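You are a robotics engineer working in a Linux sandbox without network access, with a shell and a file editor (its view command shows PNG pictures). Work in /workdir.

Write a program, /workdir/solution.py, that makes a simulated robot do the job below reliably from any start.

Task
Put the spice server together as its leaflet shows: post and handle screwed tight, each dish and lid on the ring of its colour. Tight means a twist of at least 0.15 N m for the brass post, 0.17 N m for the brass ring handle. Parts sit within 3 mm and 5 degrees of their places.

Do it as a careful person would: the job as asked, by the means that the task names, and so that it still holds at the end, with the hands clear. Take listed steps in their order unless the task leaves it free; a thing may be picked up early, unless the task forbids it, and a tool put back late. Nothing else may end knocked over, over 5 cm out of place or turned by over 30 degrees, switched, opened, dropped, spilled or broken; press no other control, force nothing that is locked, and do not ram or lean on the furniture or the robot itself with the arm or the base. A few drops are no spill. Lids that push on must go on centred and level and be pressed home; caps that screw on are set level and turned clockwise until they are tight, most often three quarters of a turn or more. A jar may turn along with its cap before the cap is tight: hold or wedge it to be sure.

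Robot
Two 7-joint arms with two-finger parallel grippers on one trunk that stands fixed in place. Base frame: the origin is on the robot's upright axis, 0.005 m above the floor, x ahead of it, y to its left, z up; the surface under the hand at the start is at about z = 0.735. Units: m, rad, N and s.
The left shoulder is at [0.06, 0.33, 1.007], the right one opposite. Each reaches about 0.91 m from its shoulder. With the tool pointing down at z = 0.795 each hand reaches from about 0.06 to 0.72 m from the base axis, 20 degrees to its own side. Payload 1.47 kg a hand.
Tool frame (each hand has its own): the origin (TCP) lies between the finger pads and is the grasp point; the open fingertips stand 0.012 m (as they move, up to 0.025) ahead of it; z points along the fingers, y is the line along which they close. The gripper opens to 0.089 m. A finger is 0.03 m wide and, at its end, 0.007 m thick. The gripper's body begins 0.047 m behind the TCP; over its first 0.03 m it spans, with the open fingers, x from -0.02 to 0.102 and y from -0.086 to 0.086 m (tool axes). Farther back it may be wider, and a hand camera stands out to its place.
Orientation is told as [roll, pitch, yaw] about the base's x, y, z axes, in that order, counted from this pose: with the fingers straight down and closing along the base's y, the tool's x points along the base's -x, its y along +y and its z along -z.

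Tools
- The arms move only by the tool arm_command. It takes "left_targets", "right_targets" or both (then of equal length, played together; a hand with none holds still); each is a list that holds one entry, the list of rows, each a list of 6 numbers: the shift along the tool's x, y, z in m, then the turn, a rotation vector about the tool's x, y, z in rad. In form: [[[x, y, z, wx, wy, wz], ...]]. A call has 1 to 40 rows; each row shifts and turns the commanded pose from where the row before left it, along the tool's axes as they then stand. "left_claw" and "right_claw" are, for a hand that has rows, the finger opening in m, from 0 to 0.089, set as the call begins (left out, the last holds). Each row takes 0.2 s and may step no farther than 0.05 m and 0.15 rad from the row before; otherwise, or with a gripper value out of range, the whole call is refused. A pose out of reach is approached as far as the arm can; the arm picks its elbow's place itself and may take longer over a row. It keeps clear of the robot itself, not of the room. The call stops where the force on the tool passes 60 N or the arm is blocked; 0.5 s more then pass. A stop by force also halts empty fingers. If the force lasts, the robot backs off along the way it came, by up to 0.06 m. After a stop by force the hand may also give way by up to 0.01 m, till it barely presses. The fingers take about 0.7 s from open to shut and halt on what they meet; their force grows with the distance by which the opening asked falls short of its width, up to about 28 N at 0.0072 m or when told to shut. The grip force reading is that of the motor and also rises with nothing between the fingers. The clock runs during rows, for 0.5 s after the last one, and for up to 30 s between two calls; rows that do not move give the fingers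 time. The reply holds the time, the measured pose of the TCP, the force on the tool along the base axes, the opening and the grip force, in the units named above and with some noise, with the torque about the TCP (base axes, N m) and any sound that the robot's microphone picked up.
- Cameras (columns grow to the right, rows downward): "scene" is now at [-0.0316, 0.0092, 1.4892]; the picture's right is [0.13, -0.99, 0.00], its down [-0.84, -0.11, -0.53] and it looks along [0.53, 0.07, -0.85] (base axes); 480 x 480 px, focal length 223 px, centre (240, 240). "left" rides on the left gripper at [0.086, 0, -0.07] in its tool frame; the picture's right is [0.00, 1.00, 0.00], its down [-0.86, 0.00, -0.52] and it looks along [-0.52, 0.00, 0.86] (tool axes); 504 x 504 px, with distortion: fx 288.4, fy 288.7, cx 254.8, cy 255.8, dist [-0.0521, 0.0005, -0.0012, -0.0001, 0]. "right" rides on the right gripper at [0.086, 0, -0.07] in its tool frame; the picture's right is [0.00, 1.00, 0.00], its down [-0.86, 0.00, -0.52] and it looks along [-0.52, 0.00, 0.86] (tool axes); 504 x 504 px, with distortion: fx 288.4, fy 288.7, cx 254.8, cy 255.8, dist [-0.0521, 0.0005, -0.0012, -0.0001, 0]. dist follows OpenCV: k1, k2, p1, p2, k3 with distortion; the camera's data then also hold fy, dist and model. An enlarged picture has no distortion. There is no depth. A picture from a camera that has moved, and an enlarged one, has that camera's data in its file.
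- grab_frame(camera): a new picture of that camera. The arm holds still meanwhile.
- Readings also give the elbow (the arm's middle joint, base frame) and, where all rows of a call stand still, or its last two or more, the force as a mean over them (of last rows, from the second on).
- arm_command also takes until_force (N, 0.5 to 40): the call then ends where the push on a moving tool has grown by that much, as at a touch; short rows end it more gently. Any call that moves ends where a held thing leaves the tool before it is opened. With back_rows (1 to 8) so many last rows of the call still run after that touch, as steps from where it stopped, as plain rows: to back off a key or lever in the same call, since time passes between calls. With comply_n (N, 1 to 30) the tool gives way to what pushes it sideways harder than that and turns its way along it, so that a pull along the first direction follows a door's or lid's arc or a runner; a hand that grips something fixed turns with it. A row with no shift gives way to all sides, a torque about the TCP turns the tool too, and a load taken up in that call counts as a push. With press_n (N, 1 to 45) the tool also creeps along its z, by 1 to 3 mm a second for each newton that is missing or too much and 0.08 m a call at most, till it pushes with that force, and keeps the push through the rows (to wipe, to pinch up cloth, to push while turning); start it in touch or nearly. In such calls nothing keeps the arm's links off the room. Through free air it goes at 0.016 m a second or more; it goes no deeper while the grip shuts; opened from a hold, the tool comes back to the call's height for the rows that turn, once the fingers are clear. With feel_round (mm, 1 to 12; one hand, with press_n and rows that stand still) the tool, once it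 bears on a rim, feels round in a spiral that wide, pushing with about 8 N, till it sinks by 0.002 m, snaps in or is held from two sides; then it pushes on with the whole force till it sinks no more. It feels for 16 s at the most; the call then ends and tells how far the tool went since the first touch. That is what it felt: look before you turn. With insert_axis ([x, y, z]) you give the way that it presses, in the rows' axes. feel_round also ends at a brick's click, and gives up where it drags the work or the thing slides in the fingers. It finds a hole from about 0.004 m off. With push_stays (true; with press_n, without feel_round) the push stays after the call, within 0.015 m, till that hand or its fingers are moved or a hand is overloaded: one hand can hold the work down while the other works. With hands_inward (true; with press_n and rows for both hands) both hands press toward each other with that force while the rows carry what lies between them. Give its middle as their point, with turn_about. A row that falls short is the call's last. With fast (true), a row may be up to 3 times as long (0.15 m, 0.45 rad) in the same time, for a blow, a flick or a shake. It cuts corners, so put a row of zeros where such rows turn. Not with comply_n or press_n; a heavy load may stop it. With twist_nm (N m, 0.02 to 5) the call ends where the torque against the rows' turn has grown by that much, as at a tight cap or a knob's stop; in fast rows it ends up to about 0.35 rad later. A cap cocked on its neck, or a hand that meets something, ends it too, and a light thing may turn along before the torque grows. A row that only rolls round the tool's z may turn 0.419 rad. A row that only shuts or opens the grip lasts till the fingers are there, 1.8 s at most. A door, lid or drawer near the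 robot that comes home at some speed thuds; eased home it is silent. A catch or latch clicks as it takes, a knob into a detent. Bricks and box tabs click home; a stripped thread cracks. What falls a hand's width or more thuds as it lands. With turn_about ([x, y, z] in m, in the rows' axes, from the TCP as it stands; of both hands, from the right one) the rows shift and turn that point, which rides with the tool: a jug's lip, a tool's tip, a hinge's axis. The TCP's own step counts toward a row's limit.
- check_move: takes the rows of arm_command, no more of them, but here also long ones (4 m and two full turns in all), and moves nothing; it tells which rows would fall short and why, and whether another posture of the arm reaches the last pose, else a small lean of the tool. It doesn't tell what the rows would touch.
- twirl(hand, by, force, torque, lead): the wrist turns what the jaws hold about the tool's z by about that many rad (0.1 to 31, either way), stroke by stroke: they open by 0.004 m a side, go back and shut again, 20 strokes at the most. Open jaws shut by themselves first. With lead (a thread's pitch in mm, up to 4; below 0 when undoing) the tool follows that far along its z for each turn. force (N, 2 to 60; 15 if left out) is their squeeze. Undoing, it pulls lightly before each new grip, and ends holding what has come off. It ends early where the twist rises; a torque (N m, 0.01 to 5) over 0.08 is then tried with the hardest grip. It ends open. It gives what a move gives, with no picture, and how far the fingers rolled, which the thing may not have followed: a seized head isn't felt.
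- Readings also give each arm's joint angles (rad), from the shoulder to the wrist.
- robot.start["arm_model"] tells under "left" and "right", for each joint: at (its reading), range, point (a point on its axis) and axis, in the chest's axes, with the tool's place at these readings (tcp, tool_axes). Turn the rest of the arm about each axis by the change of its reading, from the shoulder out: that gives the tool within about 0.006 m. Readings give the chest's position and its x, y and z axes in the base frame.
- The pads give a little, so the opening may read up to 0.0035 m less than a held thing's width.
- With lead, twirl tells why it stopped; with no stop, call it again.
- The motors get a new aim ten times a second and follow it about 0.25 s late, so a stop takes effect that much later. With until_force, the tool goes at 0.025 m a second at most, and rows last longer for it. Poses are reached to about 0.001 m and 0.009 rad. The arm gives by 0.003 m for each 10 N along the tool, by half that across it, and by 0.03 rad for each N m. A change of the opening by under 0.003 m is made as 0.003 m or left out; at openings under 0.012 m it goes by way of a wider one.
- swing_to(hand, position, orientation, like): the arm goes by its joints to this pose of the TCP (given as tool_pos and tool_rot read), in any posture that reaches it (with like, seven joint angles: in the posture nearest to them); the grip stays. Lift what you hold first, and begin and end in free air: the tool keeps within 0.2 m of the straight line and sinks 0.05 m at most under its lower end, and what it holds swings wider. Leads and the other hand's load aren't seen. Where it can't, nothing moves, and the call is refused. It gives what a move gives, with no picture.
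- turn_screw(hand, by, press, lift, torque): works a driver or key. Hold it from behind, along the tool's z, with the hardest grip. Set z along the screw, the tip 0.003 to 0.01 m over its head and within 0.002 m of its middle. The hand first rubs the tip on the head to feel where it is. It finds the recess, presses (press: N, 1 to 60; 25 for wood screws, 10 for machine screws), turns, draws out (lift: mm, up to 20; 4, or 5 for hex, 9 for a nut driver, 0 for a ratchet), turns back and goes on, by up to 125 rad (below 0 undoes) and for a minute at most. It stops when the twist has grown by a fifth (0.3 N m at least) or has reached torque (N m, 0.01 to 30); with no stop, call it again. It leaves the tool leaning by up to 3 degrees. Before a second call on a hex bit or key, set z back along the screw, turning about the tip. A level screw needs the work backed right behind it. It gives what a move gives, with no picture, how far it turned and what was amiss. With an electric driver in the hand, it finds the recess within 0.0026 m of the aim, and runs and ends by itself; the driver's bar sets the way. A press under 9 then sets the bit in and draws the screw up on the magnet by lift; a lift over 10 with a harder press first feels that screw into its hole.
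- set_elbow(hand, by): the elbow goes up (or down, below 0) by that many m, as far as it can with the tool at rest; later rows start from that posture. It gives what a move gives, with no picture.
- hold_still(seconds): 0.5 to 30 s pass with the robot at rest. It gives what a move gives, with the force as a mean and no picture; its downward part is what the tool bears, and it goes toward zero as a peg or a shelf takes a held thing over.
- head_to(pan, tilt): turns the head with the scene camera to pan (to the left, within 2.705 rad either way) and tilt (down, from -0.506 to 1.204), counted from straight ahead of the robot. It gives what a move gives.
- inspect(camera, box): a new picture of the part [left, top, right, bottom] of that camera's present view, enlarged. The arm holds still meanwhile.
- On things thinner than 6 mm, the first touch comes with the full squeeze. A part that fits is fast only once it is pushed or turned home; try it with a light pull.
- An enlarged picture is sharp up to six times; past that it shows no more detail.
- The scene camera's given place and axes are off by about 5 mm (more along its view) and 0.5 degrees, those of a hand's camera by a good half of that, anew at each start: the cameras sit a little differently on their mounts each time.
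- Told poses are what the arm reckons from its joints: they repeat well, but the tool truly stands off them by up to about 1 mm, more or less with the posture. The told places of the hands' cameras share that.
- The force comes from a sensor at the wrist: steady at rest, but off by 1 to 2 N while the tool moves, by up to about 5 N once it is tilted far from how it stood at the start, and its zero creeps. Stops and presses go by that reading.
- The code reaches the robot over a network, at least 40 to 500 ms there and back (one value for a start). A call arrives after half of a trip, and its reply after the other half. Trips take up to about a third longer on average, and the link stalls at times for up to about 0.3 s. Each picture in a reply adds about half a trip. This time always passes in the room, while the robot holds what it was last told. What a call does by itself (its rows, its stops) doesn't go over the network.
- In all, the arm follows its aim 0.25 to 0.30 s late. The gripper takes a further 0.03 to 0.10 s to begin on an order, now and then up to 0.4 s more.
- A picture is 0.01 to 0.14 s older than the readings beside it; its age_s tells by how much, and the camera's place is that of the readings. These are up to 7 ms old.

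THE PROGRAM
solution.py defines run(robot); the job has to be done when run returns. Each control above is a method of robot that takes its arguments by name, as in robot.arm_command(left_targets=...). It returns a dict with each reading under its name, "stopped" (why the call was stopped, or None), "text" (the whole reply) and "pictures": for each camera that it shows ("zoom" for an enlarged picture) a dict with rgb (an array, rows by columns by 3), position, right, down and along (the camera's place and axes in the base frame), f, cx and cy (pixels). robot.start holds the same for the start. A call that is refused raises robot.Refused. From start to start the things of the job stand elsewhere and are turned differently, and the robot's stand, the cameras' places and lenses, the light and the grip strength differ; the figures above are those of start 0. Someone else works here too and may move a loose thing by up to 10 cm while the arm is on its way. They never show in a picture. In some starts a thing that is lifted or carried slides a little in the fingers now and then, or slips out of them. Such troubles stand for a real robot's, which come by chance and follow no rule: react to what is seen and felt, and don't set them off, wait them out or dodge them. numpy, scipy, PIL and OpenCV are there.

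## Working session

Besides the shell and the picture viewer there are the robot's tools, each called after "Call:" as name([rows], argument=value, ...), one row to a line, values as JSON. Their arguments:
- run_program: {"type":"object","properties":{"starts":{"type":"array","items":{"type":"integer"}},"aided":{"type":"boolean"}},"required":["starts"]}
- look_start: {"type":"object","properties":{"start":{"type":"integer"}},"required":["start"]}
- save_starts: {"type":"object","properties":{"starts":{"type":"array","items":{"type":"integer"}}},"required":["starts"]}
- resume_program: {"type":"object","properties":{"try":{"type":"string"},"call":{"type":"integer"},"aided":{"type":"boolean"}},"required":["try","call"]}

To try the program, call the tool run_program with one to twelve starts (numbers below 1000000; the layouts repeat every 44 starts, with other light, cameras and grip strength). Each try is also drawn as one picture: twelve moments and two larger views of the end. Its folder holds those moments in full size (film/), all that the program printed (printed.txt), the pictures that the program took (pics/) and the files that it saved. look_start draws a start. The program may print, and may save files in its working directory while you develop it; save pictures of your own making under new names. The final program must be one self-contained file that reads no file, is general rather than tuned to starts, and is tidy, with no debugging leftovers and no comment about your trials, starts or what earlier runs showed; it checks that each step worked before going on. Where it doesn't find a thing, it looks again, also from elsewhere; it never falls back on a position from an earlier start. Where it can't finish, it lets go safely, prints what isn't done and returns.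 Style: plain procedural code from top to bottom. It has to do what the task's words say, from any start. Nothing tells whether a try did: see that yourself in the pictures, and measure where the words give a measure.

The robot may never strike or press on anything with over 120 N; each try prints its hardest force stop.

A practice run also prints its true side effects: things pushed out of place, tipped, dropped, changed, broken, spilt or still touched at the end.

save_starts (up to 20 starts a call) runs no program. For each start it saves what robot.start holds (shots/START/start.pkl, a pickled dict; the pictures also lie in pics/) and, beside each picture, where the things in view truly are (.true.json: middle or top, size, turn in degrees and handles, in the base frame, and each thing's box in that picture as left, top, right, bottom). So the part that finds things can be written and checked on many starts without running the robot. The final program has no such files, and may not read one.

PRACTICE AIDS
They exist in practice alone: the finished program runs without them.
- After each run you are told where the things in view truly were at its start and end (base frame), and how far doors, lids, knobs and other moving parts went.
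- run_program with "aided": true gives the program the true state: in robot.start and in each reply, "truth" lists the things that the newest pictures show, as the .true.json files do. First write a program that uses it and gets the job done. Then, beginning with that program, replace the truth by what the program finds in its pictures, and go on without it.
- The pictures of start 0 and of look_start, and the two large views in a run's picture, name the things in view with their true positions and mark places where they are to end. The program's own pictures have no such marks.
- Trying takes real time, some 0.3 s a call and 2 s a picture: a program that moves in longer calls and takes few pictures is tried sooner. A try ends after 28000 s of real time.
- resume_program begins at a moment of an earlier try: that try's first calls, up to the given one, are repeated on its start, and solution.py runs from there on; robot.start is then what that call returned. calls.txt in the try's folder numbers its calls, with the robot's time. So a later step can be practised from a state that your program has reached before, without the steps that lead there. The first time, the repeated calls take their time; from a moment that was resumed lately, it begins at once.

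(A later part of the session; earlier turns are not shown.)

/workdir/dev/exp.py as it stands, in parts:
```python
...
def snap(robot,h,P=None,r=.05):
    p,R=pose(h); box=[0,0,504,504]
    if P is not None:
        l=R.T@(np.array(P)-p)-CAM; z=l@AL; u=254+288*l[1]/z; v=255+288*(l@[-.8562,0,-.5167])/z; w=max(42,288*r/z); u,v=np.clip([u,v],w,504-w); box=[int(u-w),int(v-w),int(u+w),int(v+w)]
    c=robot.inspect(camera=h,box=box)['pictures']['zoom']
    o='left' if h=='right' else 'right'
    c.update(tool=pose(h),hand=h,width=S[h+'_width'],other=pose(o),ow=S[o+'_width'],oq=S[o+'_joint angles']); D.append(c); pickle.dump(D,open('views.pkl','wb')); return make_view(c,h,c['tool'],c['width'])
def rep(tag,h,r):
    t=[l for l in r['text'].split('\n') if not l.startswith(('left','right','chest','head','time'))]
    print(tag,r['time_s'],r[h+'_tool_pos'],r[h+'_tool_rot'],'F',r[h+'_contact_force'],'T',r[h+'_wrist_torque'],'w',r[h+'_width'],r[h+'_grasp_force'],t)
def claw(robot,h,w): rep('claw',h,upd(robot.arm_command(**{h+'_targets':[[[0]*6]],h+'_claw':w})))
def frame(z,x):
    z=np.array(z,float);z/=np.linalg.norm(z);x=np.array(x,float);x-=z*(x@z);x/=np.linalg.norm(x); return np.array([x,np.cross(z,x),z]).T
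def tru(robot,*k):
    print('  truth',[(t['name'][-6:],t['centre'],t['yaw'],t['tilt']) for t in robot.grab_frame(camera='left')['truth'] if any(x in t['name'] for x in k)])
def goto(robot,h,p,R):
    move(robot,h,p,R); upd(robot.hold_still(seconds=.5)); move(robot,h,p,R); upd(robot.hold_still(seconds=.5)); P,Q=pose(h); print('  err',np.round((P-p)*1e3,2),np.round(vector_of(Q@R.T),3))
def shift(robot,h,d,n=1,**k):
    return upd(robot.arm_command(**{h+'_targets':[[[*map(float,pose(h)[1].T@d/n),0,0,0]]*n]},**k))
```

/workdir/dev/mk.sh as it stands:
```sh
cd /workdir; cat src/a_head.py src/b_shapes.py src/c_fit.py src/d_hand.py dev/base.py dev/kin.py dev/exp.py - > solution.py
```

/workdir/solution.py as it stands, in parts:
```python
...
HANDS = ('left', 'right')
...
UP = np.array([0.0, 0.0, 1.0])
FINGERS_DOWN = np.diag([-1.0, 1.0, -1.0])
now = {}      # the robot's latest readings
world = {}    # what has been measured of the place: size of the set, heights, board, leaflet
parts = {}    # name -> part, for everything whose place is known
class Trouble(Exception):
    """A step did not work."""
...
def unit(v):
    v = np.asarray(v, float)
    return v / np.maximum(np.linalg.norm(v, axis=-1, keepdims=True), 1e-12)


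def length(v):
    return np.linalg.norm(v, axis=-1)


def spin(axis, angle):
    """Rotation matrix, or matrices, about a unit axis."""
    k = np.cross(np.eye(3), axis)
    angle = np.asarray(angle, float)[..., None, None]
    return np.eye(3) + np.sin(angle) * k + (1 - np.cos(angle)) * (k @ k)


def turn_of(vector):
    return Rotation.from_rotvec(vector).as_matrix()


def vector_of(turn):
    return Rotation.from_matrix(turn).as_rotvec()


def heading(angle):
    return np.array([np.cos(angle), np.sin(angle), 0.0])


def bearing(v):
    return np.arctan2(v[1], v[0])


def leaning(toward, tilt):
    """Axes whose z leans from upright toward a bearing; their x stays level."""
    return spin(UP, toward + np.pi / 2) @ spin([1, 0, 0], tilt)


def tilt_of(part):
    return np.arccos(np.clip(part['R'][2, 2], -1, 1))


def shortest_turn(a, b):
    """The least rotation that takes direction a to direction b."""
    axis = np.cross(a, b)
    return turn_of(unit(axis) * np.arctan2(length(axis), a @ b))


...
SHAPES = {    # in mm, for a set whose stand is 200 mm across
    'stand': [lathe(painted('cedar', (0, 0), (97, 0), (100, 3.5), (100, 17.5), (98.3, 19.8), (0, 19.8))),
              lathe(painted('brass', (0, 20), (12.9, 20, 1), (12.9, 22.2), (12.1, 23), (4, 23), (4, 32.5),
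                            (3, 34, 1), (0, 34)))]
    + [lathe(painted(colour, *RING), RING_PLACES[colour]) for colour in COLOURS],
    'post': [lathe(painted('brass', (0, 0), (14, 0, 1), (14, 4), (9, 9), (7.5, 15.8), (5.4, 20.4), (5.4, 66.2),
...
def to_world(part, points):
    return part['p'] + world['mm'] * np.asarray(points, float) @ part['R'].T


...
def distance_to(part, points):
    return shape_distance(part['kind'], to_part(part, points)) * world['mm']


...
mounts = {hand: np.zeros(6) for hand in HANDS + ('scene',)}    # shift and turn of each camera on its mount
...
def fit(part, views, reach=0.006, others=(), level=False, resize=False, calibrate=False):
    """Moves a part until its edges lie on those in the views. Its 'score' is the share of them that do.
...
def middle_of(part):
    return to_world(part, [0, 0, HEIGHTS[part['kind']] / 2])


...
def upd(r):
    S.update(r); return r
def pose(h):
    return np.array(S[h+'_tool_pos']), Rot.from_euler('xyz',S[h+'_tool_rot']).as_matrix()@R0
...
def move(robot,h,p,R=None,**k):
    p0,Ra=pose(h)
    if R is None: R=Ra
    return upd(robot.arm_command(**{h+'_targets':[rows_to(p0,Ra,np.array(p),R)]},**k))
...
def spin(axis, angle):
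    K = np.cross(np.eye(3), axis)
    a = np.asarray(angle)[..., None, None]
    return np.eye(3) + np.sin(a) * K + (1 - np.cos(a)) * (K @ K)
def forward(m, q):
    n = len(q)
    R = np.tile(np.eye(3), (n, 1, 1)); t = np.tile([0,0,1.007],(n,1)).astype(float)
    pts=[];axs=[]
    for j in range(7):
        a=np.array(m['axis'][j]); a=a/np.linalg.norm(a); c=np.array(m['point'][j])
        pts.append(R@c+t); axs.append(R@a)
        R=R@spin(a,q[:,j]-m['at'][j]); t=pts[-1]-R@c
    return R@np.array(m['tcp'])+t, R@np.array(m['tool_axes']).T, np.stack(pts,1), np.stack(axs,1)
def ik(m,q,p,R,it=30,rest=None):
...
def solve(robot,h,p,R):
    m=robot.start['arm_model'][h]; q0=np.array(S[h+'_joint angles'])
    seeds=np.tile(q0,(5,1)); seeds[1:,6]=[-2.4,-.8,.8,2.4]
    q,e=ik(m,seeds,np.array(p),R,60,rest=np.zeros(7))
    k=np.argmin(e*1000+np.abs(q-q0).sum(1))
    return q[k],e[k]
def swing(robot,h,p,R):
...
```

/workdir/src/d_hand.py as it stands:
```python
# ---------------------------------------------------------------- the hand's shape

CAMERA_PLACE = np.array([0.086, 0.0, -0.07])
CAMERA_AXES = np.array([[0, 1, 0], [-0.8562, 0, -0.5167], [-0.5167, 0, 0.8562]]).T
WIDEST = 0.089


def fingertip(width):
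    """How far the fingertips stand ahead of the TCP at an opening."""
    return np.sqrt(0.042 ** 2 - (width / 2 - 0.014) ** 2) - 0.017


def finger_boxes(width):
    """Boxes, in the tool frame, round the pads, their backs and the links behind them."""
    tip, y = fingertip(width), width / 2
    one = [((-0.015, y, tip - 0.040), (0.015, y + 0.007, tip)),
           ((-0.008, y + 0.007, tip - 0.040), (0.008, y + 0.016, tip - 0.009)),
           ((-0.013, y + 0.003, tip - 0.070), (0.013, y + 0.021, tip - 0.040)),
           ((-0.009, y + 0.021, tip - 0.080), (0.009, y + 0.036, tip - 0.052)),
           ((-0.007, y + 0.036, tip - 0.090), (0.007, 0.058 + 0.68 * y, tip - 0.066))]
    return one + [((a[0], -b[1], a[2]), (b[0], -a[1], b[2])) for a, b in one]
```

Call:
resume_program(try="runs/010_start0", call=62, aided=true)

```text
start 0: the program ran to its end; ended at 151 s after 40 calls; force stops 0; side effects: server post is still touched; picture: runs/012_start0/film.png
truly, at the start (base frame, m): round cedar stand middle [0.528, 0.043, 0.765], turned -99.0 degrees; blue salt dish middle [0.509, 0.277, 0.763], turned 26.0 degrees; small blue cone lid middle [0.62, -0.16, 0.775], turned -164.0 degrees; green cumin dish middle [0.597, 0.214, 0.763], turned -57.0 degrees; small green cone lid middle [0.447, -0.18, 0.775], turned 95.0 degrees; yellow paprika dish middle [0.373, 0.148, 0.763], turned 136.0 degrees; small yellow cone lid middle [0.313, -0.145, 0.775], turned 108.0 degrees; brass post middle [0.543, -0.098, 0.761], turned 174.0 degrees; brass ring handle middle [0.662, 0.08, 0.749], turned -99.0 degrees; grey wooden board middle [0.483, 0.049, 0.741], turned -99.0 degrees; red napkin middle [0.7, -0.302, 0.759], its own corners [[0.76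, -0.218, 0.736], [0.682, -0.27, 0.735], [0.669, -0.412, 0.735], [0.759, -0.271, 0.735]], 17% lying open; crank knob middle [0.548, -0.456, 0.751], turned -99.0 degrees
truly, at the end (base frame, m): round cedar stand middle [0.529, 0.044, 0.765], turned -99.0 degrees; blue salt dish middle [0.509, 0.277, 0.763], turned 26.0 degrees; small blue cone lid middle [0.621, -0.16, 0.775], turned -164.0 degrees; green cumin dish middle [0.597, 0.214, 0.763], turned -57.0 degrees; small green cone lid middle [0.448, -0.18, 0.775], turned 95.0 degrees; yellow paprika dish middle [0.373, 0.148, 0.763], turned 136.0 degrees; small yellow cone lid middle [0.313, -0.145, 0.775], turned 108.0 degrees; brass post middle [0.529, 0.044, 0.829], turned -52.0 degrees; brass ring handle middle [0.662, 0.08, 0.749], turned -99.0 degrees; grey wooden board middle [0.484, 0.049, 0.741], turned -99.0 degrees; spice server leaflet middle [0.815, 0.045, 0.867], turned -98.0 degrees; red napkin middle [0.7, -0.302, 0.759], its own corners [[0.76, -0.218, 0.736], [0.682, -0.27, 0.735], [0.669, -0.412, 0.735], [0.759, -0.271, 0.735]], 17% lying open
0.3  0.2] 0.004 None
  err [ 0.1  0.3 -0.1] [-0.002 -0.003 -0.   ]
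roll 86.8 [0.5287, 0.0417, 0.8719] -2.847 [-0.4, -2.1, 0.6] -0.01 0.0269 []
roll 91.9 [0.5288, 0.0421, 0.8705] 2.166 [-0.3, -0.3, 2.7] -0.02 0.0269 []
roll 96.7 [0.5285, 0.0426, 0.8701] -2.847 [-0.1, 0.7, 0.0] 0.01 0.0419 []
roll 97.8 [0.5286, 0.0423, 0.8702] -2.845 [0.3, 0.0, 0.1] 0.02 0.0275 []
roll 102.6 [0.5287, 0.0425, 0.8688] 2.171 [-0.1, 0.3, 1.3] 0.03 0.0275 []
roll 107.2 [0.5281, 0.0423, 0.868] -2.847 [-0.1, 0.3, 0.0] 0.01 0.0416 []
roll 108.3 [0.5283, 0.0422, 0.8683] -2.843 [0.0, 0.4, 0.3] 0.01 0.0275 []
roll 112.6 [0.5286, 0.0421, 0.867] 2.162 [0.0, 0.0, 0.1] 0.0 0.0275 []
roll 117.3 [0.5291, 0.0422, 0.8658] -2.85 [0.1, 0.2, 0.1] 0.01 0.0416 []
roll 119.5 [0.5289, 0.0422, 0.866] -2.848 [-0.5, 0.0, 0.2] 0.02 0.0269 []
roll 123.7 [0.5291, 0.0425, 0.8648] 2.166 [-0.3, 0.1, 0.2] -0.01 0.0269 []
roll 129.1 [0.5288, 0.043, 0.8647] -2.85 [0.1, 0.4, 0.1] 0.0 0.0419 []
roll 130.2 [0.5291, 0.0425, 0.8643] -2.848 [0.1, 0.1, 0.0] 0.02 0.0272 []
roll 132.7 [0.5292, 0.0423, 0.8639] -0.712 [-1.5, -0.6, 1.4] -0.04 0.0269 ['stopped in row 10 (right hand): the torque grew by the amount asked; the commanded pose is now the measured one']
  truth [(' stand', [0.529, 0.043, 0.765], -99.0, 0), ('s post', [0.529, 0.043, 0.829], -35.0, 0)]
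roll 134.9 [0.5294, 0.0424, 0.8638] -0.71 [-6.1, -4.3, 12.8] -0.04 0.0269 []
roll 136.0 [0.5295, 0.0426, 0.8638] -0.674 [-3.6, -3.4, 10.3] 0.09 0.0269 []
roll 137.2 [0.5296, 0.0423, 0.8638] -0.62 [-3.4, -3.4, 11.5] 0.11 0.0269 []
roll 138.3 [0.5297, 0.0423, 0.8637] -0.576 [-4.4, -3.8, 11.9] 0.13 0.0269 []
roll 139.3 [0.5297, 0.0424, 0.8637] -0.532 [-4.4, -3.6, 11.9] 0.14 0.0269 []
roll 140.4 [0.5298, 0.0425, 0.8636] -0.487 [-4.2, -3.5, 11.8] 0.14 0.0269 []
roll 141.5 [0.5298, 0.0426, 0.8635] -0.435 [-3.4, -2.5, 11.2] 0.15 0.0269 []
roll 142.7 [0.5299, 0.0426, 0.8634] -0.396 [-3.3, -2.3, 11.5] 0.26 0.0269 []
  truth [(' stand', [0.529, 0.044, 0.765], -99.0, 0), ('s post', [0.529, 0.044, 0.829], -52.0, 0)]
roll 144.4 [0.5306, 0.0436, 0.8625] -0.251 [-0.9, -0.5, 9.9] 0.34 0.0272 []
roll 145.9 [0.5316, 0.0439, 0.8614] -0.106 [0.4, -0.5, 10.6] 0.22 0.0275 []
roll 147.3 [0.5318, 0.0436, 0.8602] 0.033 [0.1, -0.6, 10.8] 0.08 0.0269 []
roll 148.8 [0.5319, 0.0435, 0.8592] 0.164 [0.6, -0.8, 11.0] 0.42 0.0272 []
roll 150.3 [0.532, 0.0433, 0.858] 0.307 [0.7, -0.2, 9.5] 0.3 0.0275 []
  truth [(' stand', [0.529, 0.044, 0.765], -99.0, 0), ('s post', [0.529, 0.044, 0.829], -52.0, 0)]
```

```bash
cd /workdir
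tail -1 runs/012_start0/calls.txt; sed -n '/^def roll/,/^def run/p' solution.py | head -n -1 >> dev/exp.py; sh dev/mk.sh <<'E'
np.set_printoptions(precision=3,suppress=True)
def run(robot):
    upd(robot.start); world['mm']=s=1.075e-3; h='right'; mounts[h][2]=.009
    claw(robot,h,.056); shift(robot,h,[0,0,.08],2)
    ha=dict(kind='handle',p=np.array([.689,.076,.748]),R=leaning(np.radians(171),np.radians(87)))
    def pick(ha,t):
        a=unit(ha['R'][:,2]*[1,1,0]); R=frame(-a*np.sin(t)+[0,0,-np.cos(t)],a if t==0 else -a)
        swing(robot,h,to_world(ha,[0,0,31])+[0,0,.16],R); v1=snap(robot,h,middle_of(ha),.05)
        goto(robot,h,to_world(ha,[0,0,31])+[0,0,.06],R); ha=fit(ha,[v1,snap(robot,h,middle_of(ha),.05)]); print(middle_of(ha),ha['score'],np.degrees(tilt_of(ha)))
        g=to_world(ha,[0,0,31.2]); p=g-R@([0,0,.024-.006] if t==0 else [-.011,0,.024-.004])
        rep('dn',h,move(robot,h,p,R)); claw(robot,h,0); P,R=pose(h); ha['rel']=R.T@(ha['p']-P),R.T@ha['R']
        rep('up',h,shift(robot,h,[0,0,.17],8)); return inhand(ha)
    def inhand(ha):
        upd(robot.hold_still(seconds=.5)); P,R=pose(h); ha.update(p=P+R@ha['rel'][0],R=R@ha['rel'][1]); b=fit(ha,[snap(robot,h,middle_of(ha),.05)])
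        b['rel']=R.T@(b['p']-P),R.T@b['R']; print('inhand',b['score'],R.T@(to_world(b,[0,0,31.2])-P)*1e3,vector_of(b['rel'][1]@ha['rel'][1].T)); return b
    ha=pick(ha,0); tru(robot,'handle')
    P,R=pose(h); R=spin(UP,-1.57-3.14)@R
    swing(robot,h,np.array([.37,0,.93]),R); ha=inhand(ha); move(robot,h,[.37,0,.80],R)
    rep('lower',h,shift(robot,h,[0,0,-.04],20,until_force=3)); claw(robot,h,.056); shift(robot,h,[0,0,.1],3); tru(robot,'handle')
    ha.update(p=ha['p']*[1,1,0]+[0,0,.7615],R=leaning(bearing(ha['R'][:,2]),1.82))
    ha=pick(ha,.785); tru(robot,'handle')
    po=dict(kind='post',p=np.array([.529,.044,.771]),R=np.eye(3))
    for i in range(4):
        P,R=pose(h); Q=shortest_turn(ha['R'][:,2],UP); g=to_world(po,[0,0,140 if i==0 else 112])
        if i==0: Q=spin(UP,2.6)@Q; swing(robot,h,g+Q@(P-ha['p']),Q@R)
        else: goto(robot,h,g+Q@(P-ha['p']),Q@R)
        ha=inhand(ha); po=fit(po,[snap(robot,h,middle_of(po),.09)],level=True); print(po['p'],po['score'],ha['p'])
    snap(robot,'left',g,.04)
    rep('lower',h,shift(robot,h,[0,0,-.016],16,until_force=3)); tru(robot,'post','handle'); snap(robot,'left',g,.04)
    claw(robot,h,.056);  shift(robot,h,-pose(h)[1][:,2]*.06,2); snap(robot,'left',g,.04); tru(robot,'post','handle')
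E
```

```text
102 150.5 s grab_frame
```

Call:
resume_program(try="runs/012_start0", call=96, aided=true)

```text
start 0: the program ran to its end; ended at 221 s after 69 calls; force stops 2, the hardest at 68 N; side effects: none; picture: runs/013_start0/film.png
truly, at the start (base frame, m): round cedar stand middle [0.528, 0.043, 0.765], turned -99.0 degrees; blue salt dish middle [0.509, 0.277, 0.763], turned 26.0 degrees; small blue cone lid middle [0.62, -0.16, 0.775], turned -164.0 degrees; green cumin dish middle [0.597, 0.214, 0.763], turned -57.0 degrees; small green cone lid middle [0.447, -0.18, 0.775], turned 95.0 degrees; yellow paprika dish middle [0.373, 0.148, 0.763], turned 136.0 degrees; small yellow cone lid middle [0.313, -0.145, 0.775], turned 108.0 degrees; brass post middle [0.543, -0.098, 0.761], turned 174.0 degrees; brass ring handle middle [0.662, 0.08, 0.749], turned -99.0 degrees; grey wooden board middle [0.483, 0.049, 0.741], turned -99.0 degrees; red napkin middle [0.7, -0.302, 0.759], its own corners [[0.76, -0.218, 0.736], [0.682, -0.27, 0.735], [0.669, -0.412, 0.735], [0.759, -0.271, 0.735]], 17% lying open; crank knob middle [0.548, -0.456, 0.751], turned -99.0 degrees
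truly, at the end (base frame, m): round cedar stand middle [0.697, 0.093, 0.762], turned -77.0 degrees; blue salt dish middle [0.509, 0.277, 0.763], turned 26.0 degrees; small blue cone lid middle [0.621, -0.16, 0.775], turned -164.0 degrees; green cumin dish middle [0.597, 0.214, 0.763], turned -57.0 degrees; small green cone lid middle [0.448, -0.18, 0.775], turned 95.0 degrees; yellow paprika dish middle [0.373, 0.148, 0.763], turned 136.0 degrees; small yellow cone lid middle [0.313, -0.145, 0.775], turned 108.0 degrees; brass post middle [0.702, 0.092, 0.826], turned -5.0 degrees; brass ring handle middle [0.793, 0.186, 0.744], turned -77.0 degrees; grey wooden board middle [0.484, 0.049, 0.741], turned -99.0 degrees; spice server leaflet middle [0.891, 0.036, 0.867], turned -103.0 degrees; red napkin middle [0.7, -0.302, 0.759], its own corners [[0.76, -0.218, 0.736], [0.682, -0.27, 0.735], [0.669, -0.412, 0.735], [0.759, -0.271, 0.735]], 17% lying open
nd): the force on the tool changed by as much as was asked; the commanded pose now lies on the row's line, as far along as the tool got"]
claw 172.6 [0.3698, -0.0004, 0.7715] [0.072, -0.087, 1.407] F [0.0, 0.4, 0.1] T [-0.04, 0.01, 0.01] w 0.056 0.0 ['stops so far: 2, the hardest at 68 N']
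  truth [('handle', [0.793, 0.186, 0.744], -77.0, 104)]
swing 4.5s [ 2.09 -1.91 -1.4   2.5  -1.54  1.16 -0.15] [-0.02  0.11 -0.03  0.    0.05 -0.1  -0.  ] [ 0.1  0.3 -0.3] 0.003 None
  err [ 0.25 -0.35 -0.78] [0.006 0.008 0.009]
[ 0.389 -0.01   0.752] 0.03832554880691323 104.78891689574755
dn 184.4 [0.3877, -0.0223, 0.7731] [0.004, 0.787, -1.581] F [0.2, 1.1, 1.8] T [-0.04, 0.05, -0.03] w 0.056 0.1 ['stops so far: 2, the hardest at 68 N']
claw 185.7 [0.3858, -0.0218, 0.7748] [0.007, 0.787, -1.582] F [-2.8, 0.8, 5.3] T [0.01, 0.09, 0.01] w 0.0 20.2 ['stops so far: 2, the hardest at 68 N']
up 188.0 [0.3876, -0.0208, 0.9431] [0.01, 0.781, -1.581] F [-0.1, 0.5, 0.2] T [-0.07, -0.02, -0.01] w 0.0 19.7 ['stops so far: 2, the hardest at 68 N']
inhand 0.05143456206959244 [-15.036   6.725  23.749] [ 0.018 -0.032 -0.054]
  truth [('handle', [0.793, 0.186, 0.744], -77.0, 104)]
swing 3.8s [ 2.3  -1.99 -1.36  2.38 -2.29  1.16 -2.65] [-0.07  0.67 -0.17 -0.08  0.13 -0.51  0.39] [-0.1  0.2  0.3] 0.003 None
inhand 0.03601096324374365 [-16.673  12.299  21.666] [ 0.005 -0.036 -0.013]
[0.528 0.045 0.772] 0.22368736477056353 [0.525 0.048 0.924]
  err [ 0.11 -0.14 -0.09] [-0.003  0.002  0.001]
inhand 0.03898849806397415 [-14.674  12.491  19.999] [-0.007  0.004  0.012]
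[0.537 0.059 0.762] 0.10594409701268398 [0.526 0.043 0.892]
  err [-0.02 -0.01  0.2 ] [ 0.004 -0.002  0.   ]
inhand 0.032826246226698996 [-14.238  10.804  20.615] [ 0.005 -0.005 -0.01 ]
[0.546 0.073 0.754] 0.1251567556840502 [0.539 0.058 0.882]
  err [ 0.12 -0.53  0.58] [-0.002  0.002 -0.002]
inhand 0.03950200041198194 [-12.516  12.043  19.267] [ 0.003 -0.006 -0.014]
[0.552 0.084 0.75 ] 0.11308430275540197 [0.544 0.071 0.874]
lower 217.2 [0.5397, 0.0465, 0.8931] [-0.136, -0.969, 1.024] F [-0.2, 0.3, 0.1] T [-0.04, -0.01, -0.05] w 0.0 20.1 ['stops so far: 2, the hardest at 68 N']
  truth [('s post', [0.702, 0.092, 0.826], -5.0, 5), ('handle', [0.793, 0.186, 0.744], -77.0, 104)]
claw 219.2 [0.5398, 0.0465, 0.8931] [-0.138, -0.969, 1.026] F [-0.2, 0.4, 0.0] T [-0.03, -0.02, -0.05] w 0.056 0.1 ['stops so far: 2, the hardest at 68 N']
  truth [('s post', [0.702, 0.092, 0.826], -5.0, 5), ('handle', [0.793, 0.186, 0.744], -77.0, 104)]
```

```bash
cd /workdir
cat >> src/d_hand.py <<'E'
def lattice(xs, ys, zs, radius):
    return np.stack(np.meshgrid(xs, ys, zs, [radius]), -1).reshape(-1, 4)


def hand_balls(width):
    """Balls (x, y, z, radius) in the tool frame that fill the hand at an opening."""
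    tip, y = 1000 * fingertip(width), 500 * width
    finger = np.vstack([lattice(np.linspace(-15, 15, 5), [y, y + 7], tip - np.array([0, 7, 15, 26, 38]), 0),
                        lattice([-4, 4], [y + 11], tip - np.array([13, 23, 33]), 5),
                        lattice([-6, 6], [y + 13], [tip - 45], 9), lattice([-6, 6], [0.6 * y + 17], [tip - 59], 9),
                        lattice([0], [y + 27], [tip - 61], 11), lattice([0], [49 + 0.68 * y], [-33 - 0.8 * y], 10)])
    body = np.vstack([lattice([-13, 13], np.linspace(-40, 40, 6), [-60], 14),
                      lattice([-14, 14], np.linspace(-35, 35, 4), [-82, -104, -126], 20),
                      lattice([0], [-12, 12], [-148, -172], 40), lattice([0], [0], [-205, -240], 42),
                      lattice([-44], [-10, 10], [-93, -112], 17),
                      [(95, 0, -85, 22), (72, 0, -103, 10), (55, 0, -114, 10)]])
    return np.vstack([finger, finger * [1, -1, 1, 1], body]) / 1000


def part_balls(kind):
    """Balls, in a part's own frame and in m, that trace its outside."""
    balls = []
    for body in SHAPES[kind]:
        for r, z in body['corners'][1:-1]:
            balls += [body['origin'] + body['axes'] @ (r * heading(a) + z * UP) for a in np.arange(8) * np.pi / 4]
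    if kind == 'post':
        balls += [z * UP for z in range(28, 66, 8)]
    return np.column_stack([np.array(balls) * world['mm'], np.zeros(len(balls))])


def carried(balls, p, R):
    """Balls given in a frame, put at one or many poses of that frame."""
    centres = p[..., None, :] + balls[:, :3] @ np.swapaxes(R, -1, -2)
    return np.concatenate([centres, np.broadcast_to(balls[:, 3:], centres.shape[:-1] + (1,))], -1)


E
cat > src/e_arm.py <<'E'
# ---------------------------------------------------------------- the arms' model

arms = {}    # hand -> axes, points and ranges of its joints
JOINT_MARGIN = 0.22


def learn_arms(start):
    chest, axes = np.array(start['chest position']), np.array(start['chest axes'])
    for hand in HANDS:
        model = start['arm_model'][hand]
        low, high = np.array(model['range']).T
        arms[hand] = dict(at=np.array(model['at']), low=low + JOINT_MARGIN, high=high - JOINT_MARGIN,
                          point=chest + np.array(model['point']) @ axes, axis=unit(np.array(model['axis']) @ axes),
                          tcp=chest + np.array(model['tcp']) @ axes,
                          tool=turn_of(vector_of((np.array(model['tool_axes']) @ axes).T)))


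def forward(hand, q):
    """Tool places and axes, and the joints' points and axes, for rows of joint angles."""
    arm = arms[hand]
    R, shift = np.tile(np.eye(3), (len(q), 1, 1)), np.zeros((len(q), 3))
    points, axes = [], []
    for j in range(7):
        points.append(R @ arm['point'][j] + shift)
        axes.append(R @ arm['axis'][j])
        R = R @ spin(arm['axis'][j], q[:, j] - arm['at'][j])
        shift = points[-1] - R @ arm['point'][j]
    return R @ arm['tcp'] + shift, R @ arm['tool'], np.stack(points, 1), np.stack(axes, 1)


def inverse(hand, q, p, R, rounds=25, elbow=None):
    """Joint angles near q for tool poses, and by how much they miss.

    With a wish for the third joint, the last one may also go the other way round.
    """
    q = np.array(q, float).reshape(-1, 7)
    for k in range(rounds + 1):
        place, axes, points, hinges = forward(hand, q)
        miss = np.hstack([p - place, 0.3 * vector_of(R @ np.swapaxes(axes, 1, 2))])
        if k == rounds:
            return q, length(miss)
        columns = np.concatenate([np.cross(hinges, place[:, None] - points), 0.3 * hinges], 2)
        jacobian = np.swapaxes(columns, 1, 2)
        wish = np.zeros(q.shape + (1,))
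        searching = elbow is not None and k < rounds - 8
        if searching:
            wish[:, 2, 0] = 0.7 * (elbow - q[:, 2])
        step = wish + columns @ np.linalg.solve(jacobian @ columns + 1e-4 * np.eye(6), miss[..., None] - jacobian @ wish)
        q = q + step[..., 0] * np.minimum(1, 0.5 / (abs(step).max(1) + 1e-9))
        roll = (q[:, 6] + np.pi) % (2 * np.pi) - np.pi
        q = np.clip(q, arms[hand]['low'], arms[hand]['high'])
        if searching:
            q[:, 6] = roll


def postures(hand, p, R):
    """For each tool pose the easiest posture and its strain, which is infinite where there is none."""
    arm = arms[hand]
    best, least = np.zeros((len(p), 7)), np.full(len(p), np.inf)
    if not len(p):
        return best, least
    wrist = p - 0.25 * R[:, :, 2] - arm['point'][0]
    seed = np.tile([0, 0, 0, 2.0, 0, 1.1, 0], (len(p), 1))
    seed[:, 0] = bearing(wrist.T) * arm['axis'][0, 2]
    offset = np.swapaxes(forward(hand, seed)[1], 1, 2) @ R
    roll = np.arctan2(offset[:, 1, 0] - offset[:, 0, 1], offset[:, 0, 0] + offset[:, 1, 1])
    seed[:, 6] = roll * roll_sense(hand)
    for elbow in (0.0, -0.5, 0.5):
        q, miss = inverse(hand, seed, p, R, 26, elbow)
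        room = np.minimum(q - arm['low'], arm['high'] - q).min(1)
        strain = (0.3 * abs(q[:, 2]) + 0.15 * q[:, 4] ** 2 + 4 * np.maximum(0, 0.25 - room)
                  + 3 * np.maximum(0, 1.1 - q[:, 3]) + 1.5 * np.maximum(0, 0.3 - q[:, 5]))
        strain[(miss > 3e-4) | (q[:, 3] < 0.6) | (q[:, 5] < -0.6) | (abs(q[:, 2]) > 1.1)] = np.inf
        better = strain < least
        best[better], least[better] = q[better], strain[better]
    least[clearance(hand, arm_balls(hand, best)) < 0.015] = np.inf
    return best, least


def roll_sense(hand):
    """1 where the last joint counts along the tool's z, else -1."""
    return np.sign(arms[hand]['axis'][6] @ arms[hand]['tool'][:, 2])


def arm_balls(hand, q):
    """Balls along the forearm and wrist."""
    place, axes, points, _ = forward(hand, q)
    elbow, wrist = points[:, 3], points[:, 5]
    centres = [elbow + t * (wrist - elbow) for t in np.linspace(0, 1, 6)] + [place - 0.25 * axes[:, :, 2]]
    return np.concatenate([np.stack(centres, 1), np.full((len(q), 7, 1), 0.062)], 2)


def on_board(points):
    """How far points lie beyond the board's edges: behind, before, to the left and to the right."""
    board = world['board']
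    local = (points - board['p']) @ board['R']
    x, y = local[..., 0], local[..., 1]
    return x - board['half'][0], -x - board['half'][0], y - board['half'][1], -y - board['half'][1]


def clearance(hand, balls, skip=(), floor=True):
    """The least gap of each set of balls to the table, the parts, the surroundings and the other arm."""
    at, height = balls[..., :3], balls[..., 2] - world['level']
    gap = np.full(height.shape, 0.2)
    if 'board' in world:
        behind, before, left, right = on_board(at)
        outside = np.maximum(np.maximum(behind, before), np.maximum(left, right))
        if floor:
            gap = np.minimum(height + BOARD_THICKNESS, np.maximum(height, outside - 0.002))
        clutter = np.maximum(behind - 0.10, np.maximum(left, right) - 0.18)
        gap = np.minimum(gap, np.minimum(np.maximum(-clutter, height - 0.09), 0.32 - left))
    else:
        gap = np.minimum(gap, height - 0.08)
    if 'leaflet' in world:
        local = (at - world['leaflet']['p']) @ world['leaflet']['R']
        gap = np.minimum(gap, np.maximum(np.maximum(local[..., 2], abs(local[..., 0]) - 0.24), height - 0.27))
    for name, part in parts.items():
        if name not in skip:
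            near = length(at - middle_of(part)) < balls[..., 3] + (0.14 if name == 'stand' else 0.09)
            gap[near] = np.minimum(gap[near], distance_to(part, at[near]))
    other = other_hand(hand)
    place, axes = pose_of(other)
    for ball in [*arm_balls(other, joints_of(other)[None])[0, ::2], (*(place - 0.09 * axes[:, 2]), 0.12)]:
        gap = np.minimum(gap, length(at - ball[:3]) - ball[3] - 0.02)
    return (gap - balls[..., 3]).min(-1)


E
cat > src/f_move.py <<'E'
# ---------------------------------------------------------------- moving

held = {}    # hand -> name of the part in it, with that part's place and axes in the tool frame


def other_hand(hand):
    return HANDS[1 - HANDS.index(hand)]


def pose_of(hand):
    return np.array(now[hand + '_tool_pos']), Rotation.from_euler('xyz', now[hand + '_tool_rot']).as_matrix() @ FINGERS_DOWN


def joints_of(hand):
    return np.array(now[hand + '_joint angles'])


def width_of(hand):
    return now[hand + '_width']


def command(robot, hand, rows, **options):
    """Plays rows with one hand; tells why they stopped early, if they did."""
    try:
        now.update(robot.arm_command(**{hand + '_targets': [np.asarray(rows, float).tolist()]}, **options))
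    except robot.Refused as why:
        raise Trouble(f'a move was refused: {why}')
    return now['stopped']


def settle(robot):
    now.update(robot.hold_still(seconds=0.5))


def set_fingers(robot, hand, width):
    command(robot, hand, np.zeros((1, 6)), **{hand + '_claw': float(min(width, WIDEST))})


def move(robot, hand, p, R=None, step=0.02, **options):
    """Takes the tool along a straight line; tells why it stopped early, if it did."""
    place, axes = pose_of(hand)
    turn = np.zeros(3) if R is None else vector_of(axes.T @ R)
    count = int(np.clip(np.ceil(max(length(p - place) / step, length(turn) / 0.1)), 1, 40))
    rows = [[*((p - place) / count @ axes @ turn_of(turn * k / count)), *turn / count] for k in range(count)]
    return command(robot, hand, rows, **options)


def move_freely(robot, hand, p, R=None, step=0.02):
    stop = move(robot, hand, p, R, step)
    if stop:
        raise Trouble(f'a move ended early: {stop}')


def load_balls(hand):
    """Balls in the tool frame for the hand and what it holds."""
    balls = hand_balls(width_of(hand))
    if hand in held:
        balls = np.vstack([balls, carried(part_balls(held[hand]['kind']), held[hand]['p'], held[hand]['R'])])
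    return balls


def leg_clearance(hand, a, b):
    """The gaps along a swing from one posture to another."""
    q = np.linspace(a, b, int(np.clip(abs(b - a).max() / 0.03, 8, 60)))
    p, R, _, _ = forward(hand, q)
    gaps = np.minimum(clearance(hand, carried(load_balls(hand), p, R)), clearance(hand, arm_balls(hand, q)))
    sags = p[:, 2].min() < min(p[0, 2], p[-1, 2]) - 0.04
    strays = length(p - np.linspace(p[0], p[-1], len(p))).max() > 0.17
    return gaps - (sags or strays)


def way_over(hand, start, goal, height, pieces):
    """Postures from start to goal that cross at a height; an upright part in the hand stays upright."""
    q = np.linspace(start, goal, pieces + 1)
    p, R, _, _ = forward(hand, q)
    lifted = np.linspace(p[0], p[-1], pieces + 1)
    lifted[:, :2] = p[:, :2]
    lifted[:, 2] = np.maximum(lifted[:, 2], height)
    if hand in held:
        axis = R @ held[hand]['R'][:, 2]
        R = np.array([shortest_turn(a, b) for a, b in zip(axis, unit(np.linspace(axis[0], axis[-1], len(q))))]) @ R
    way = [start, *inverse(hand, q, lifted, R)[0], goal]
    return [a for a, b in zip(way, way[1:]) if abs(b - a).max() > 0.02] + [goal]


def travel(robot, hand, goal):
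    """Swings the arm to a posture by the lowest way that keeps clear of everything."""
    start = joints_of(hand)
    ends, axes = forward(hand, np.array([start, goal]))[:2]
    end_gaps = clearance(hand, carried(load_balls(hand), ends, axes))
    fewest = int(np.ceil(abs(goal - start).max() / 1.6)) if hand in held else 1
    best, most = None, -np.inf
    for rise in (0, 0.03, 0.06, 0.1, 0.14, 0.18, 0.23, 0.3):
        for pieces in (max(fewest, 1), fewest + 2):
            way = way_over(hand, start, goal, ends[:, 2].min() + rise, pieces)
            if len(way) < 2:
                return
            gaps = [leg_clearance(hand, a, b) for a, b in zip(way, way[1:])]
            places = np.vstack([forward(hand, np.linspace(a, b, len(g)))[0] for a, b, g in zip(way, way[1:], gaps)])
            wanted = np.minimum(0.022, (end_gaps - 0.004 + 0.04 * length(places[:, None] - ends)).min(1))
            spare = (np.concatenate(gaps) - wanted).min()
            if spare > most:
                best, most, least = way, spare, np.concatenate(gaps).min()
            if most >= 0:
                break
        if most >= 0:
            break
    if most < 0 and least < 0.004:
        raise Trouble('there is no clear way for the arm')
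    for q in best[1:]:
        p, R, _, _ = forward(hand, q[None])
        angles = Rotation.from_matrix(R[0] @ FINGERS_DOWN).as_euler('xyz')
        try:
            now.update(robot.swing_to(hand=hand, position=p[0].tolist(), orientation=angles.tolist(), like=q.tolist()))
        except robot.Refused as why:
            raise Trouble(f'a swing was refused: {why}')
        if now['stopped']:
            raise Trouble(f"a swing ended early: {now['stopped']}")


def aimed(direction, roll):
    """Tool axes with z along a direction; at roll 0 the camera is uppermost."""
    return leaning(bearing(direction), np.arccos(unit(direction)[2])) @ spin(UP, roll + np.pi / 2)


def park(robot, hand):
    """Draws the arm back to its own side, from where its camera overlooks the table."""
    shoulder = arms[hand]['point'][0]
    p = shoulder + [0.22, 0, 0.08]
    sight = unit(world['middle'] - p)
    R = np.array([aimed(sight, roll) @ CAMERA_AXES.T for roll in np.arange(24) * np.pi / 12])
    q, strain = postures(hand, p - R @ CAMERA_PLACE + [0, 0, 0.06], R)
    travel(robot, hand, q[np.argmin(strain + 2 * R[:, 2, 2])])


def picture(robot, camera, target, radius):
    """An enlarged picture that holds a ball round a target."""
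    tool = width = None
    lens = robot.start['pictures'][camera]
    if camera in HANDS:
        tool, width = pose_of(camera), width_of(camera)
        local = ((target - tool[0]) @ tool[1] - CAMERA_PLACE) @ CAMERA_AXES
    else:
        local = np.array([lens['right'], lens['down'], lens['along']]) @ (target - lens['position'])
    size, depth = len(lens['rgb']), max(local[2], 0.02)
    half = int(np.clip(lens['f'] * radius / depth, size / 11, size / 2))
    u, v = np.clip(local[:2] / depth * lens['f'] + [lens['cx'], lens['cy']], half, size - half).astype(int).tolist()
    reply = robot.inspect(camera=camera, box=[u - half, v - half, u + half, v + half])
    return make_view(reply['pictures']['zoom'], camera, tool, width)


def viewpoints(hand, target, distance):
    """Clear postures with the fingers pointing at a target from a distance: postures, axes, costs."""
    R = np.array([aimed(np.sin(tilt) * heading(toward) - np.cos(tilt) * UP, roll)
                  for tilt in (0.15, 0.45, 0.75, 1.0) for toward in np.arange(12) * np.pi / 6
                  for roll in np.arange(4) * np.pi / 2])
    p = target - distance * R[:, :, 2]
    clear = clearance(hand, carried(load_balls(hand), p, R)) > 0.03
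    q, strain = postures(hand, p[clear], R[clear])
    found = np.isfinite(strain)
    return q[found], R[clear][found], (strain + 0.1 * abs(q - joints_of(hand)).sum(1))[found]


E
cat > dev/mk2.sh <<'E'
cd /workdir; cat src/[a-f]_*.py - > solution.py
E
sh dev/mk2.sh <<'E'
import pickle
BOARD_THICKNESS=.011
LOG=[]
_mv=make_view
def make_view(picture,camera,tool=None,width=None):
    LOG.append((dict(picture,rgb=cv2.imencode('.png',picture['rgb'])[1]),camera,tool,width)); return _mv(picture,camera,tool,width)
def run(robot):
    now.update(robot.start); learn_arms(robot.start)
    world.update(level=.75,mm=.001,middle=np.array([.52,.08,.75]))
    T={t['name']:t for t in robot.start['truth']}
    for h in HANDS: park(robot,h)
    print(joints_of('left'),joints_of('right'))
    picture(robot,'scene',world['middle'],.42)
    c=np.array(T['round cedar stand']['centre'])
    for cam in ('scene',)+HANDS:
        for s in (1,-1): picture(robot,cam,c+[-.04,s*.16,0],.26)
    pickle.dump(LOG,open('log.pkl','wb'))
E
```

```text
(no output)
```

Call:
run_program(starts=[7,37,42,15], aided=true)

```text
start 7: the program ran to its end; ended at 14 s after 9 calls; force stops 0; side effects: none; picture: runs/014_start7/film.png
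truly, at the start (base frame, m): round cedar stand middle [0.606, 0.078, 0.777], turned 41.0 degrees; blue salt dish middle [0.518, 0.332, 0.776], turned -63.0 degrees; small blue cone lid middle [0.712, -0.145, 0.787], turned 16.0 degrees; green cumin dish middle [0.696, 0.285, 0.771], turned -78.0 degrees; small green cone lid middle [0.556, -0.171, 0.787], turned 14.0 degrees; yellow paprika dish middle [0.384, 0.266, 0.776], turned -20.0 degrees; small yellow cone lid middle [0.449, -0.076, 0.787], turned -155.0 degrees; brass post middle [0.459, -0.151, 0.773], turned -92.0 degrees; brass ring handle middle [0.367, 0.16, 0.765], turned -53.0 degrees; grey wooden board middle [0.544, 0.084, 0.754], turned -78.0 degrees
truly, at the end (base frame, m): round cedar stand middle [0.606, 0.078, 0.777], turned 41.0 degrees; blue salt dish middle [0.518, 0.332, 0.776], turned -63.0 degrees; small blue cone lid middle [0.712, -0.145, 0.787], turned 16.0 degrees; green cumin dish middle [0.696, 0.285, 0.771], turned -78.0 degrees; small green cone lid middle [0.556, -0.171, 0.787], turned 14.0 degrees; yellow paprika dish middle [0.384, 0.266, 0.776], turned -20.0 degrees; small yellow cone lid middle [0.449, -0.076, 0.787], turned -155.0 degrees; brass post middle [0.459, -0.151, 0.773], turned -92.0 degrees; brass ring handle middle [0.367, 0.16, 0.765], turned -53.0 degrees; grey wooden board middle [0.544, 0.084, 0.754], turned -78.0 degrees
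[ 0.105 -0.784  0.01   2.365  0.175  1.365  2.426] [ 0.014 -0.867  0.021  2.398  0.368  1.395  2.107]

start 37: the program ran to its end; ended at 14 s after 9 calls; force stops 0; side effects: none; picture: runs/014_start37/film.png
truly, at the start (base frame, m): round cedar stand middle [0.659, 0.116, 0.759], turned -163.0 degrees; blue salt dish middle [0.704, 0.424, 0.758], turned -18.0 degrees; small blue cone lid middle [0.808, -0.065, 0.763], turned 71.0 degrees; green cumin dish middle [0.522, 0.235, 0.758], turned 100.0 degrees; small green cone lid middle [0.658, -0.072, 0.769], turned 43.0 degrees; yellow paprika dish middle [0.45, 0.354, 0.758], turned 47.0 degrees; small yellow cone lid middle [0.568, -0.122, 0.763], turned -49.0 degrees; brass post middle [0.447, 0.26, 0.755], turned -88.0 degrees; brass ring handle middle [0.518, 0.02, 0.751], turned 110.0 degrees; grey wooden board middle [0.589, 0.152, 0.736], turned -76.0 degrees
truly, at the end (base frame, m): round cedar stand middle [0.659, 0.116, 0.759], turned -163.0 degrees; blue salt dish middle [0.704, 0.424, 0.758], turned -18.0 degrees; small blue cone lid middle [0.808, -0.065, 0.763], turned 71.0 degrees; green cumin dish middle [0.522, 0.235, 0.758], turned 100.0 degrees; small green cone lid middle [0.658, -0.072, 0.769], turned 43.0 degrees; yellow paprika dish middle [0.45, 0.354, 0.758], turned 47.0 degrees; small yellow cone lid middle [0.568, -0.122, 0.763], turned -49.0 degrees; brass post middle [0.447, 0.26, 0.755], turned -88.0 degrees; brass ring handle middle [0.518, 0.02, 0.751], turned 110.0 degrees; grey wooden board middle [0.589, 0.152, 0.736], turned -76.0 degrees
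[ 0.105 -0.784  0.01   2.365  0.175  1.365  2.426] [ 0.014 -0.866  0.021  2.396  0.37   1.395  2.105]

start 42: the program ran to its end; ended at 15 s after 9 calls; force stops 0; side effects: none; picture: runs/014_start42/film.png
truly, at the start (base frame, m): round cedar stand middle [0.478, 0.15, 0.76], turned -81.0 degrees; blue salt dish middle [0.445, 0.427, 0.747], turned -80.0 degrees; small blue cone lid middle [0.566, -0.112, 0.758], turned 74.0 degrees; green cumin dish middle [0.546, 0.359, 0.759], turned -5.0 degrees; small green cone lid middle [0.429, -0.025, 0.77], turned -38.0 degrees; yellow paprika dish middle [0.418, 0.323, 0.759], turned 34.0 degrees; small yellow cone lid middle [0.335, -0.117, 0.758], turned 99.0 degrees; brass post middle [0.241, 0.31, 0.749], turned 115.0 degrees; brass ring handle middle [0.312, 0.028, 0.751], turned 136.0 degrees; grey wooden board middle [0.412, 0.163, 0.737], turned -91.0 degrees; red napkin middle [0.677, -0.152, 0.755], its own corners [[0.721, -0.058, 0.732], [0.653, -0.123, 0.731], [0.666, -0.265, 0.731], [0.73, -0.11, 0.731]], 17% lying open; crank knob middle [0.555, -0.331, 0.748], turned -88.0 degrees; spice server leaflet middle [0.732, 0.192, 0.863], turned -84.0 degrees; hopper cover middle [0.66, -0.323, 0.74], turned -88.0 degrees; mill drawer middle [0.56, -0.425, 0.747], turned -88.0 degrees
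truly, at the end (base frame, m): round cedar stand middle [0.478, 0.15, 0.76], turned -81.0 degrees; blue salt dish middle [0.445, 0.427, 0.747], turned -80.0 degrees; small blue cone lid middle [0.566, -0.112, 0.758], turned 74.0 degrees; green cumin dish middle [0.546, 0.359, 0.759], turned -5.0 degrees; small green cone lid middle [0.429, -0.025, 0.77], turned -38.0 degrees; yellow paprika dish middle [0.418, 0.323, 0.759], turned 34.0 degrees; small yellow cone lid middle [0.335, -0.117, 0.758], turned 99.0 degrees; brass post middle [0.241, 0.31, 0.749], turned 115.0 degrees; brass ring handle middle [0.312, 0.028, 0.751], turned 136.0 degrees; grey wooden board middle [0.412, 0.163, 0.737], turned -91.0 degrees; crank knob middle [0.555, -0.331, 0.748], turned -88.0 degrees
[ 0.094 -0.785  0.017  2.367  0.18   1.363  2.424] [ 0.021 -0.869  0.017  2.4    0.363  1.393  2.11 ]

start 15: the program ran to its end; ended at 15 s after 9 calls; force stops 0; side effects: none; picture: runs/014_start15/film.png
truly, at the start (base frame, m): round cedar stand middle [0.535, 0.127, 0.768], turned 93.0 degrees; blue salt dish middle [0.464, 0.328, 0.767], turned -77.0 degrees; small blue cone lid middle [0.706, -0.02, 0.778], turned 79.0 degrees; green cumin dish middle [0.535, 0.418, 0.761], turned 155.0 degrees; small green cone lid middle [0.375, 0.088, 0.778], turned -150.0 degrees; yellow paprika dish middle [0.617, 0.447, 0.754], turned 21.0 degrees; small yellow cone lid middle [0.607, -0.05, 0.778], turned -97.0 degrees; brass post middle [0.34, 0.256, 0.761], turned -93.0 degrees; brass ring handle middle [0.482, -0.116, 0.746], turned -118.0 degrees; grey wooden board middle [0.501, 0.153, 0.745], turned -77.0 degrees
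truly, at the end (base frame, m): round cedar stand middle [0.535, 0.127, 0.768], turned 93.0 degrees; blue salt dish middle [0.464, 0.328, 0.767], turned -77.0 degrees; small blue cone lid middle [0.706, -0.02, 0.778], turned 79.0 degrees; green cumin dish middle [0.535, 0.418, 0.761], turned 155.0 degrees; small green cone lid middle [0.375, 0.088, 0.778], turned -150.0 degrees; yellow paprika dish middle [0.617, 0.447, 0.754], turned 21.0 degrees; small yellow cone lid middle [0.607, -0.05, 0.778], turned -97.0 degrees; brass post middle [0.34, 0.256, 0.761], turned -93.0 degrees; brass ring handle middle [0.482, -0.116, 0.746], turned -118.0 degrees; grey wooden board middle [0.501, 0.153, 0.745], turned -77.0 degrees
[ 0.093 -0.785  0.016  2.365  0.183  1.367  2.421] [ 0.021 -0.866  0.016  2.396  0.365  1.396  2.105]
```

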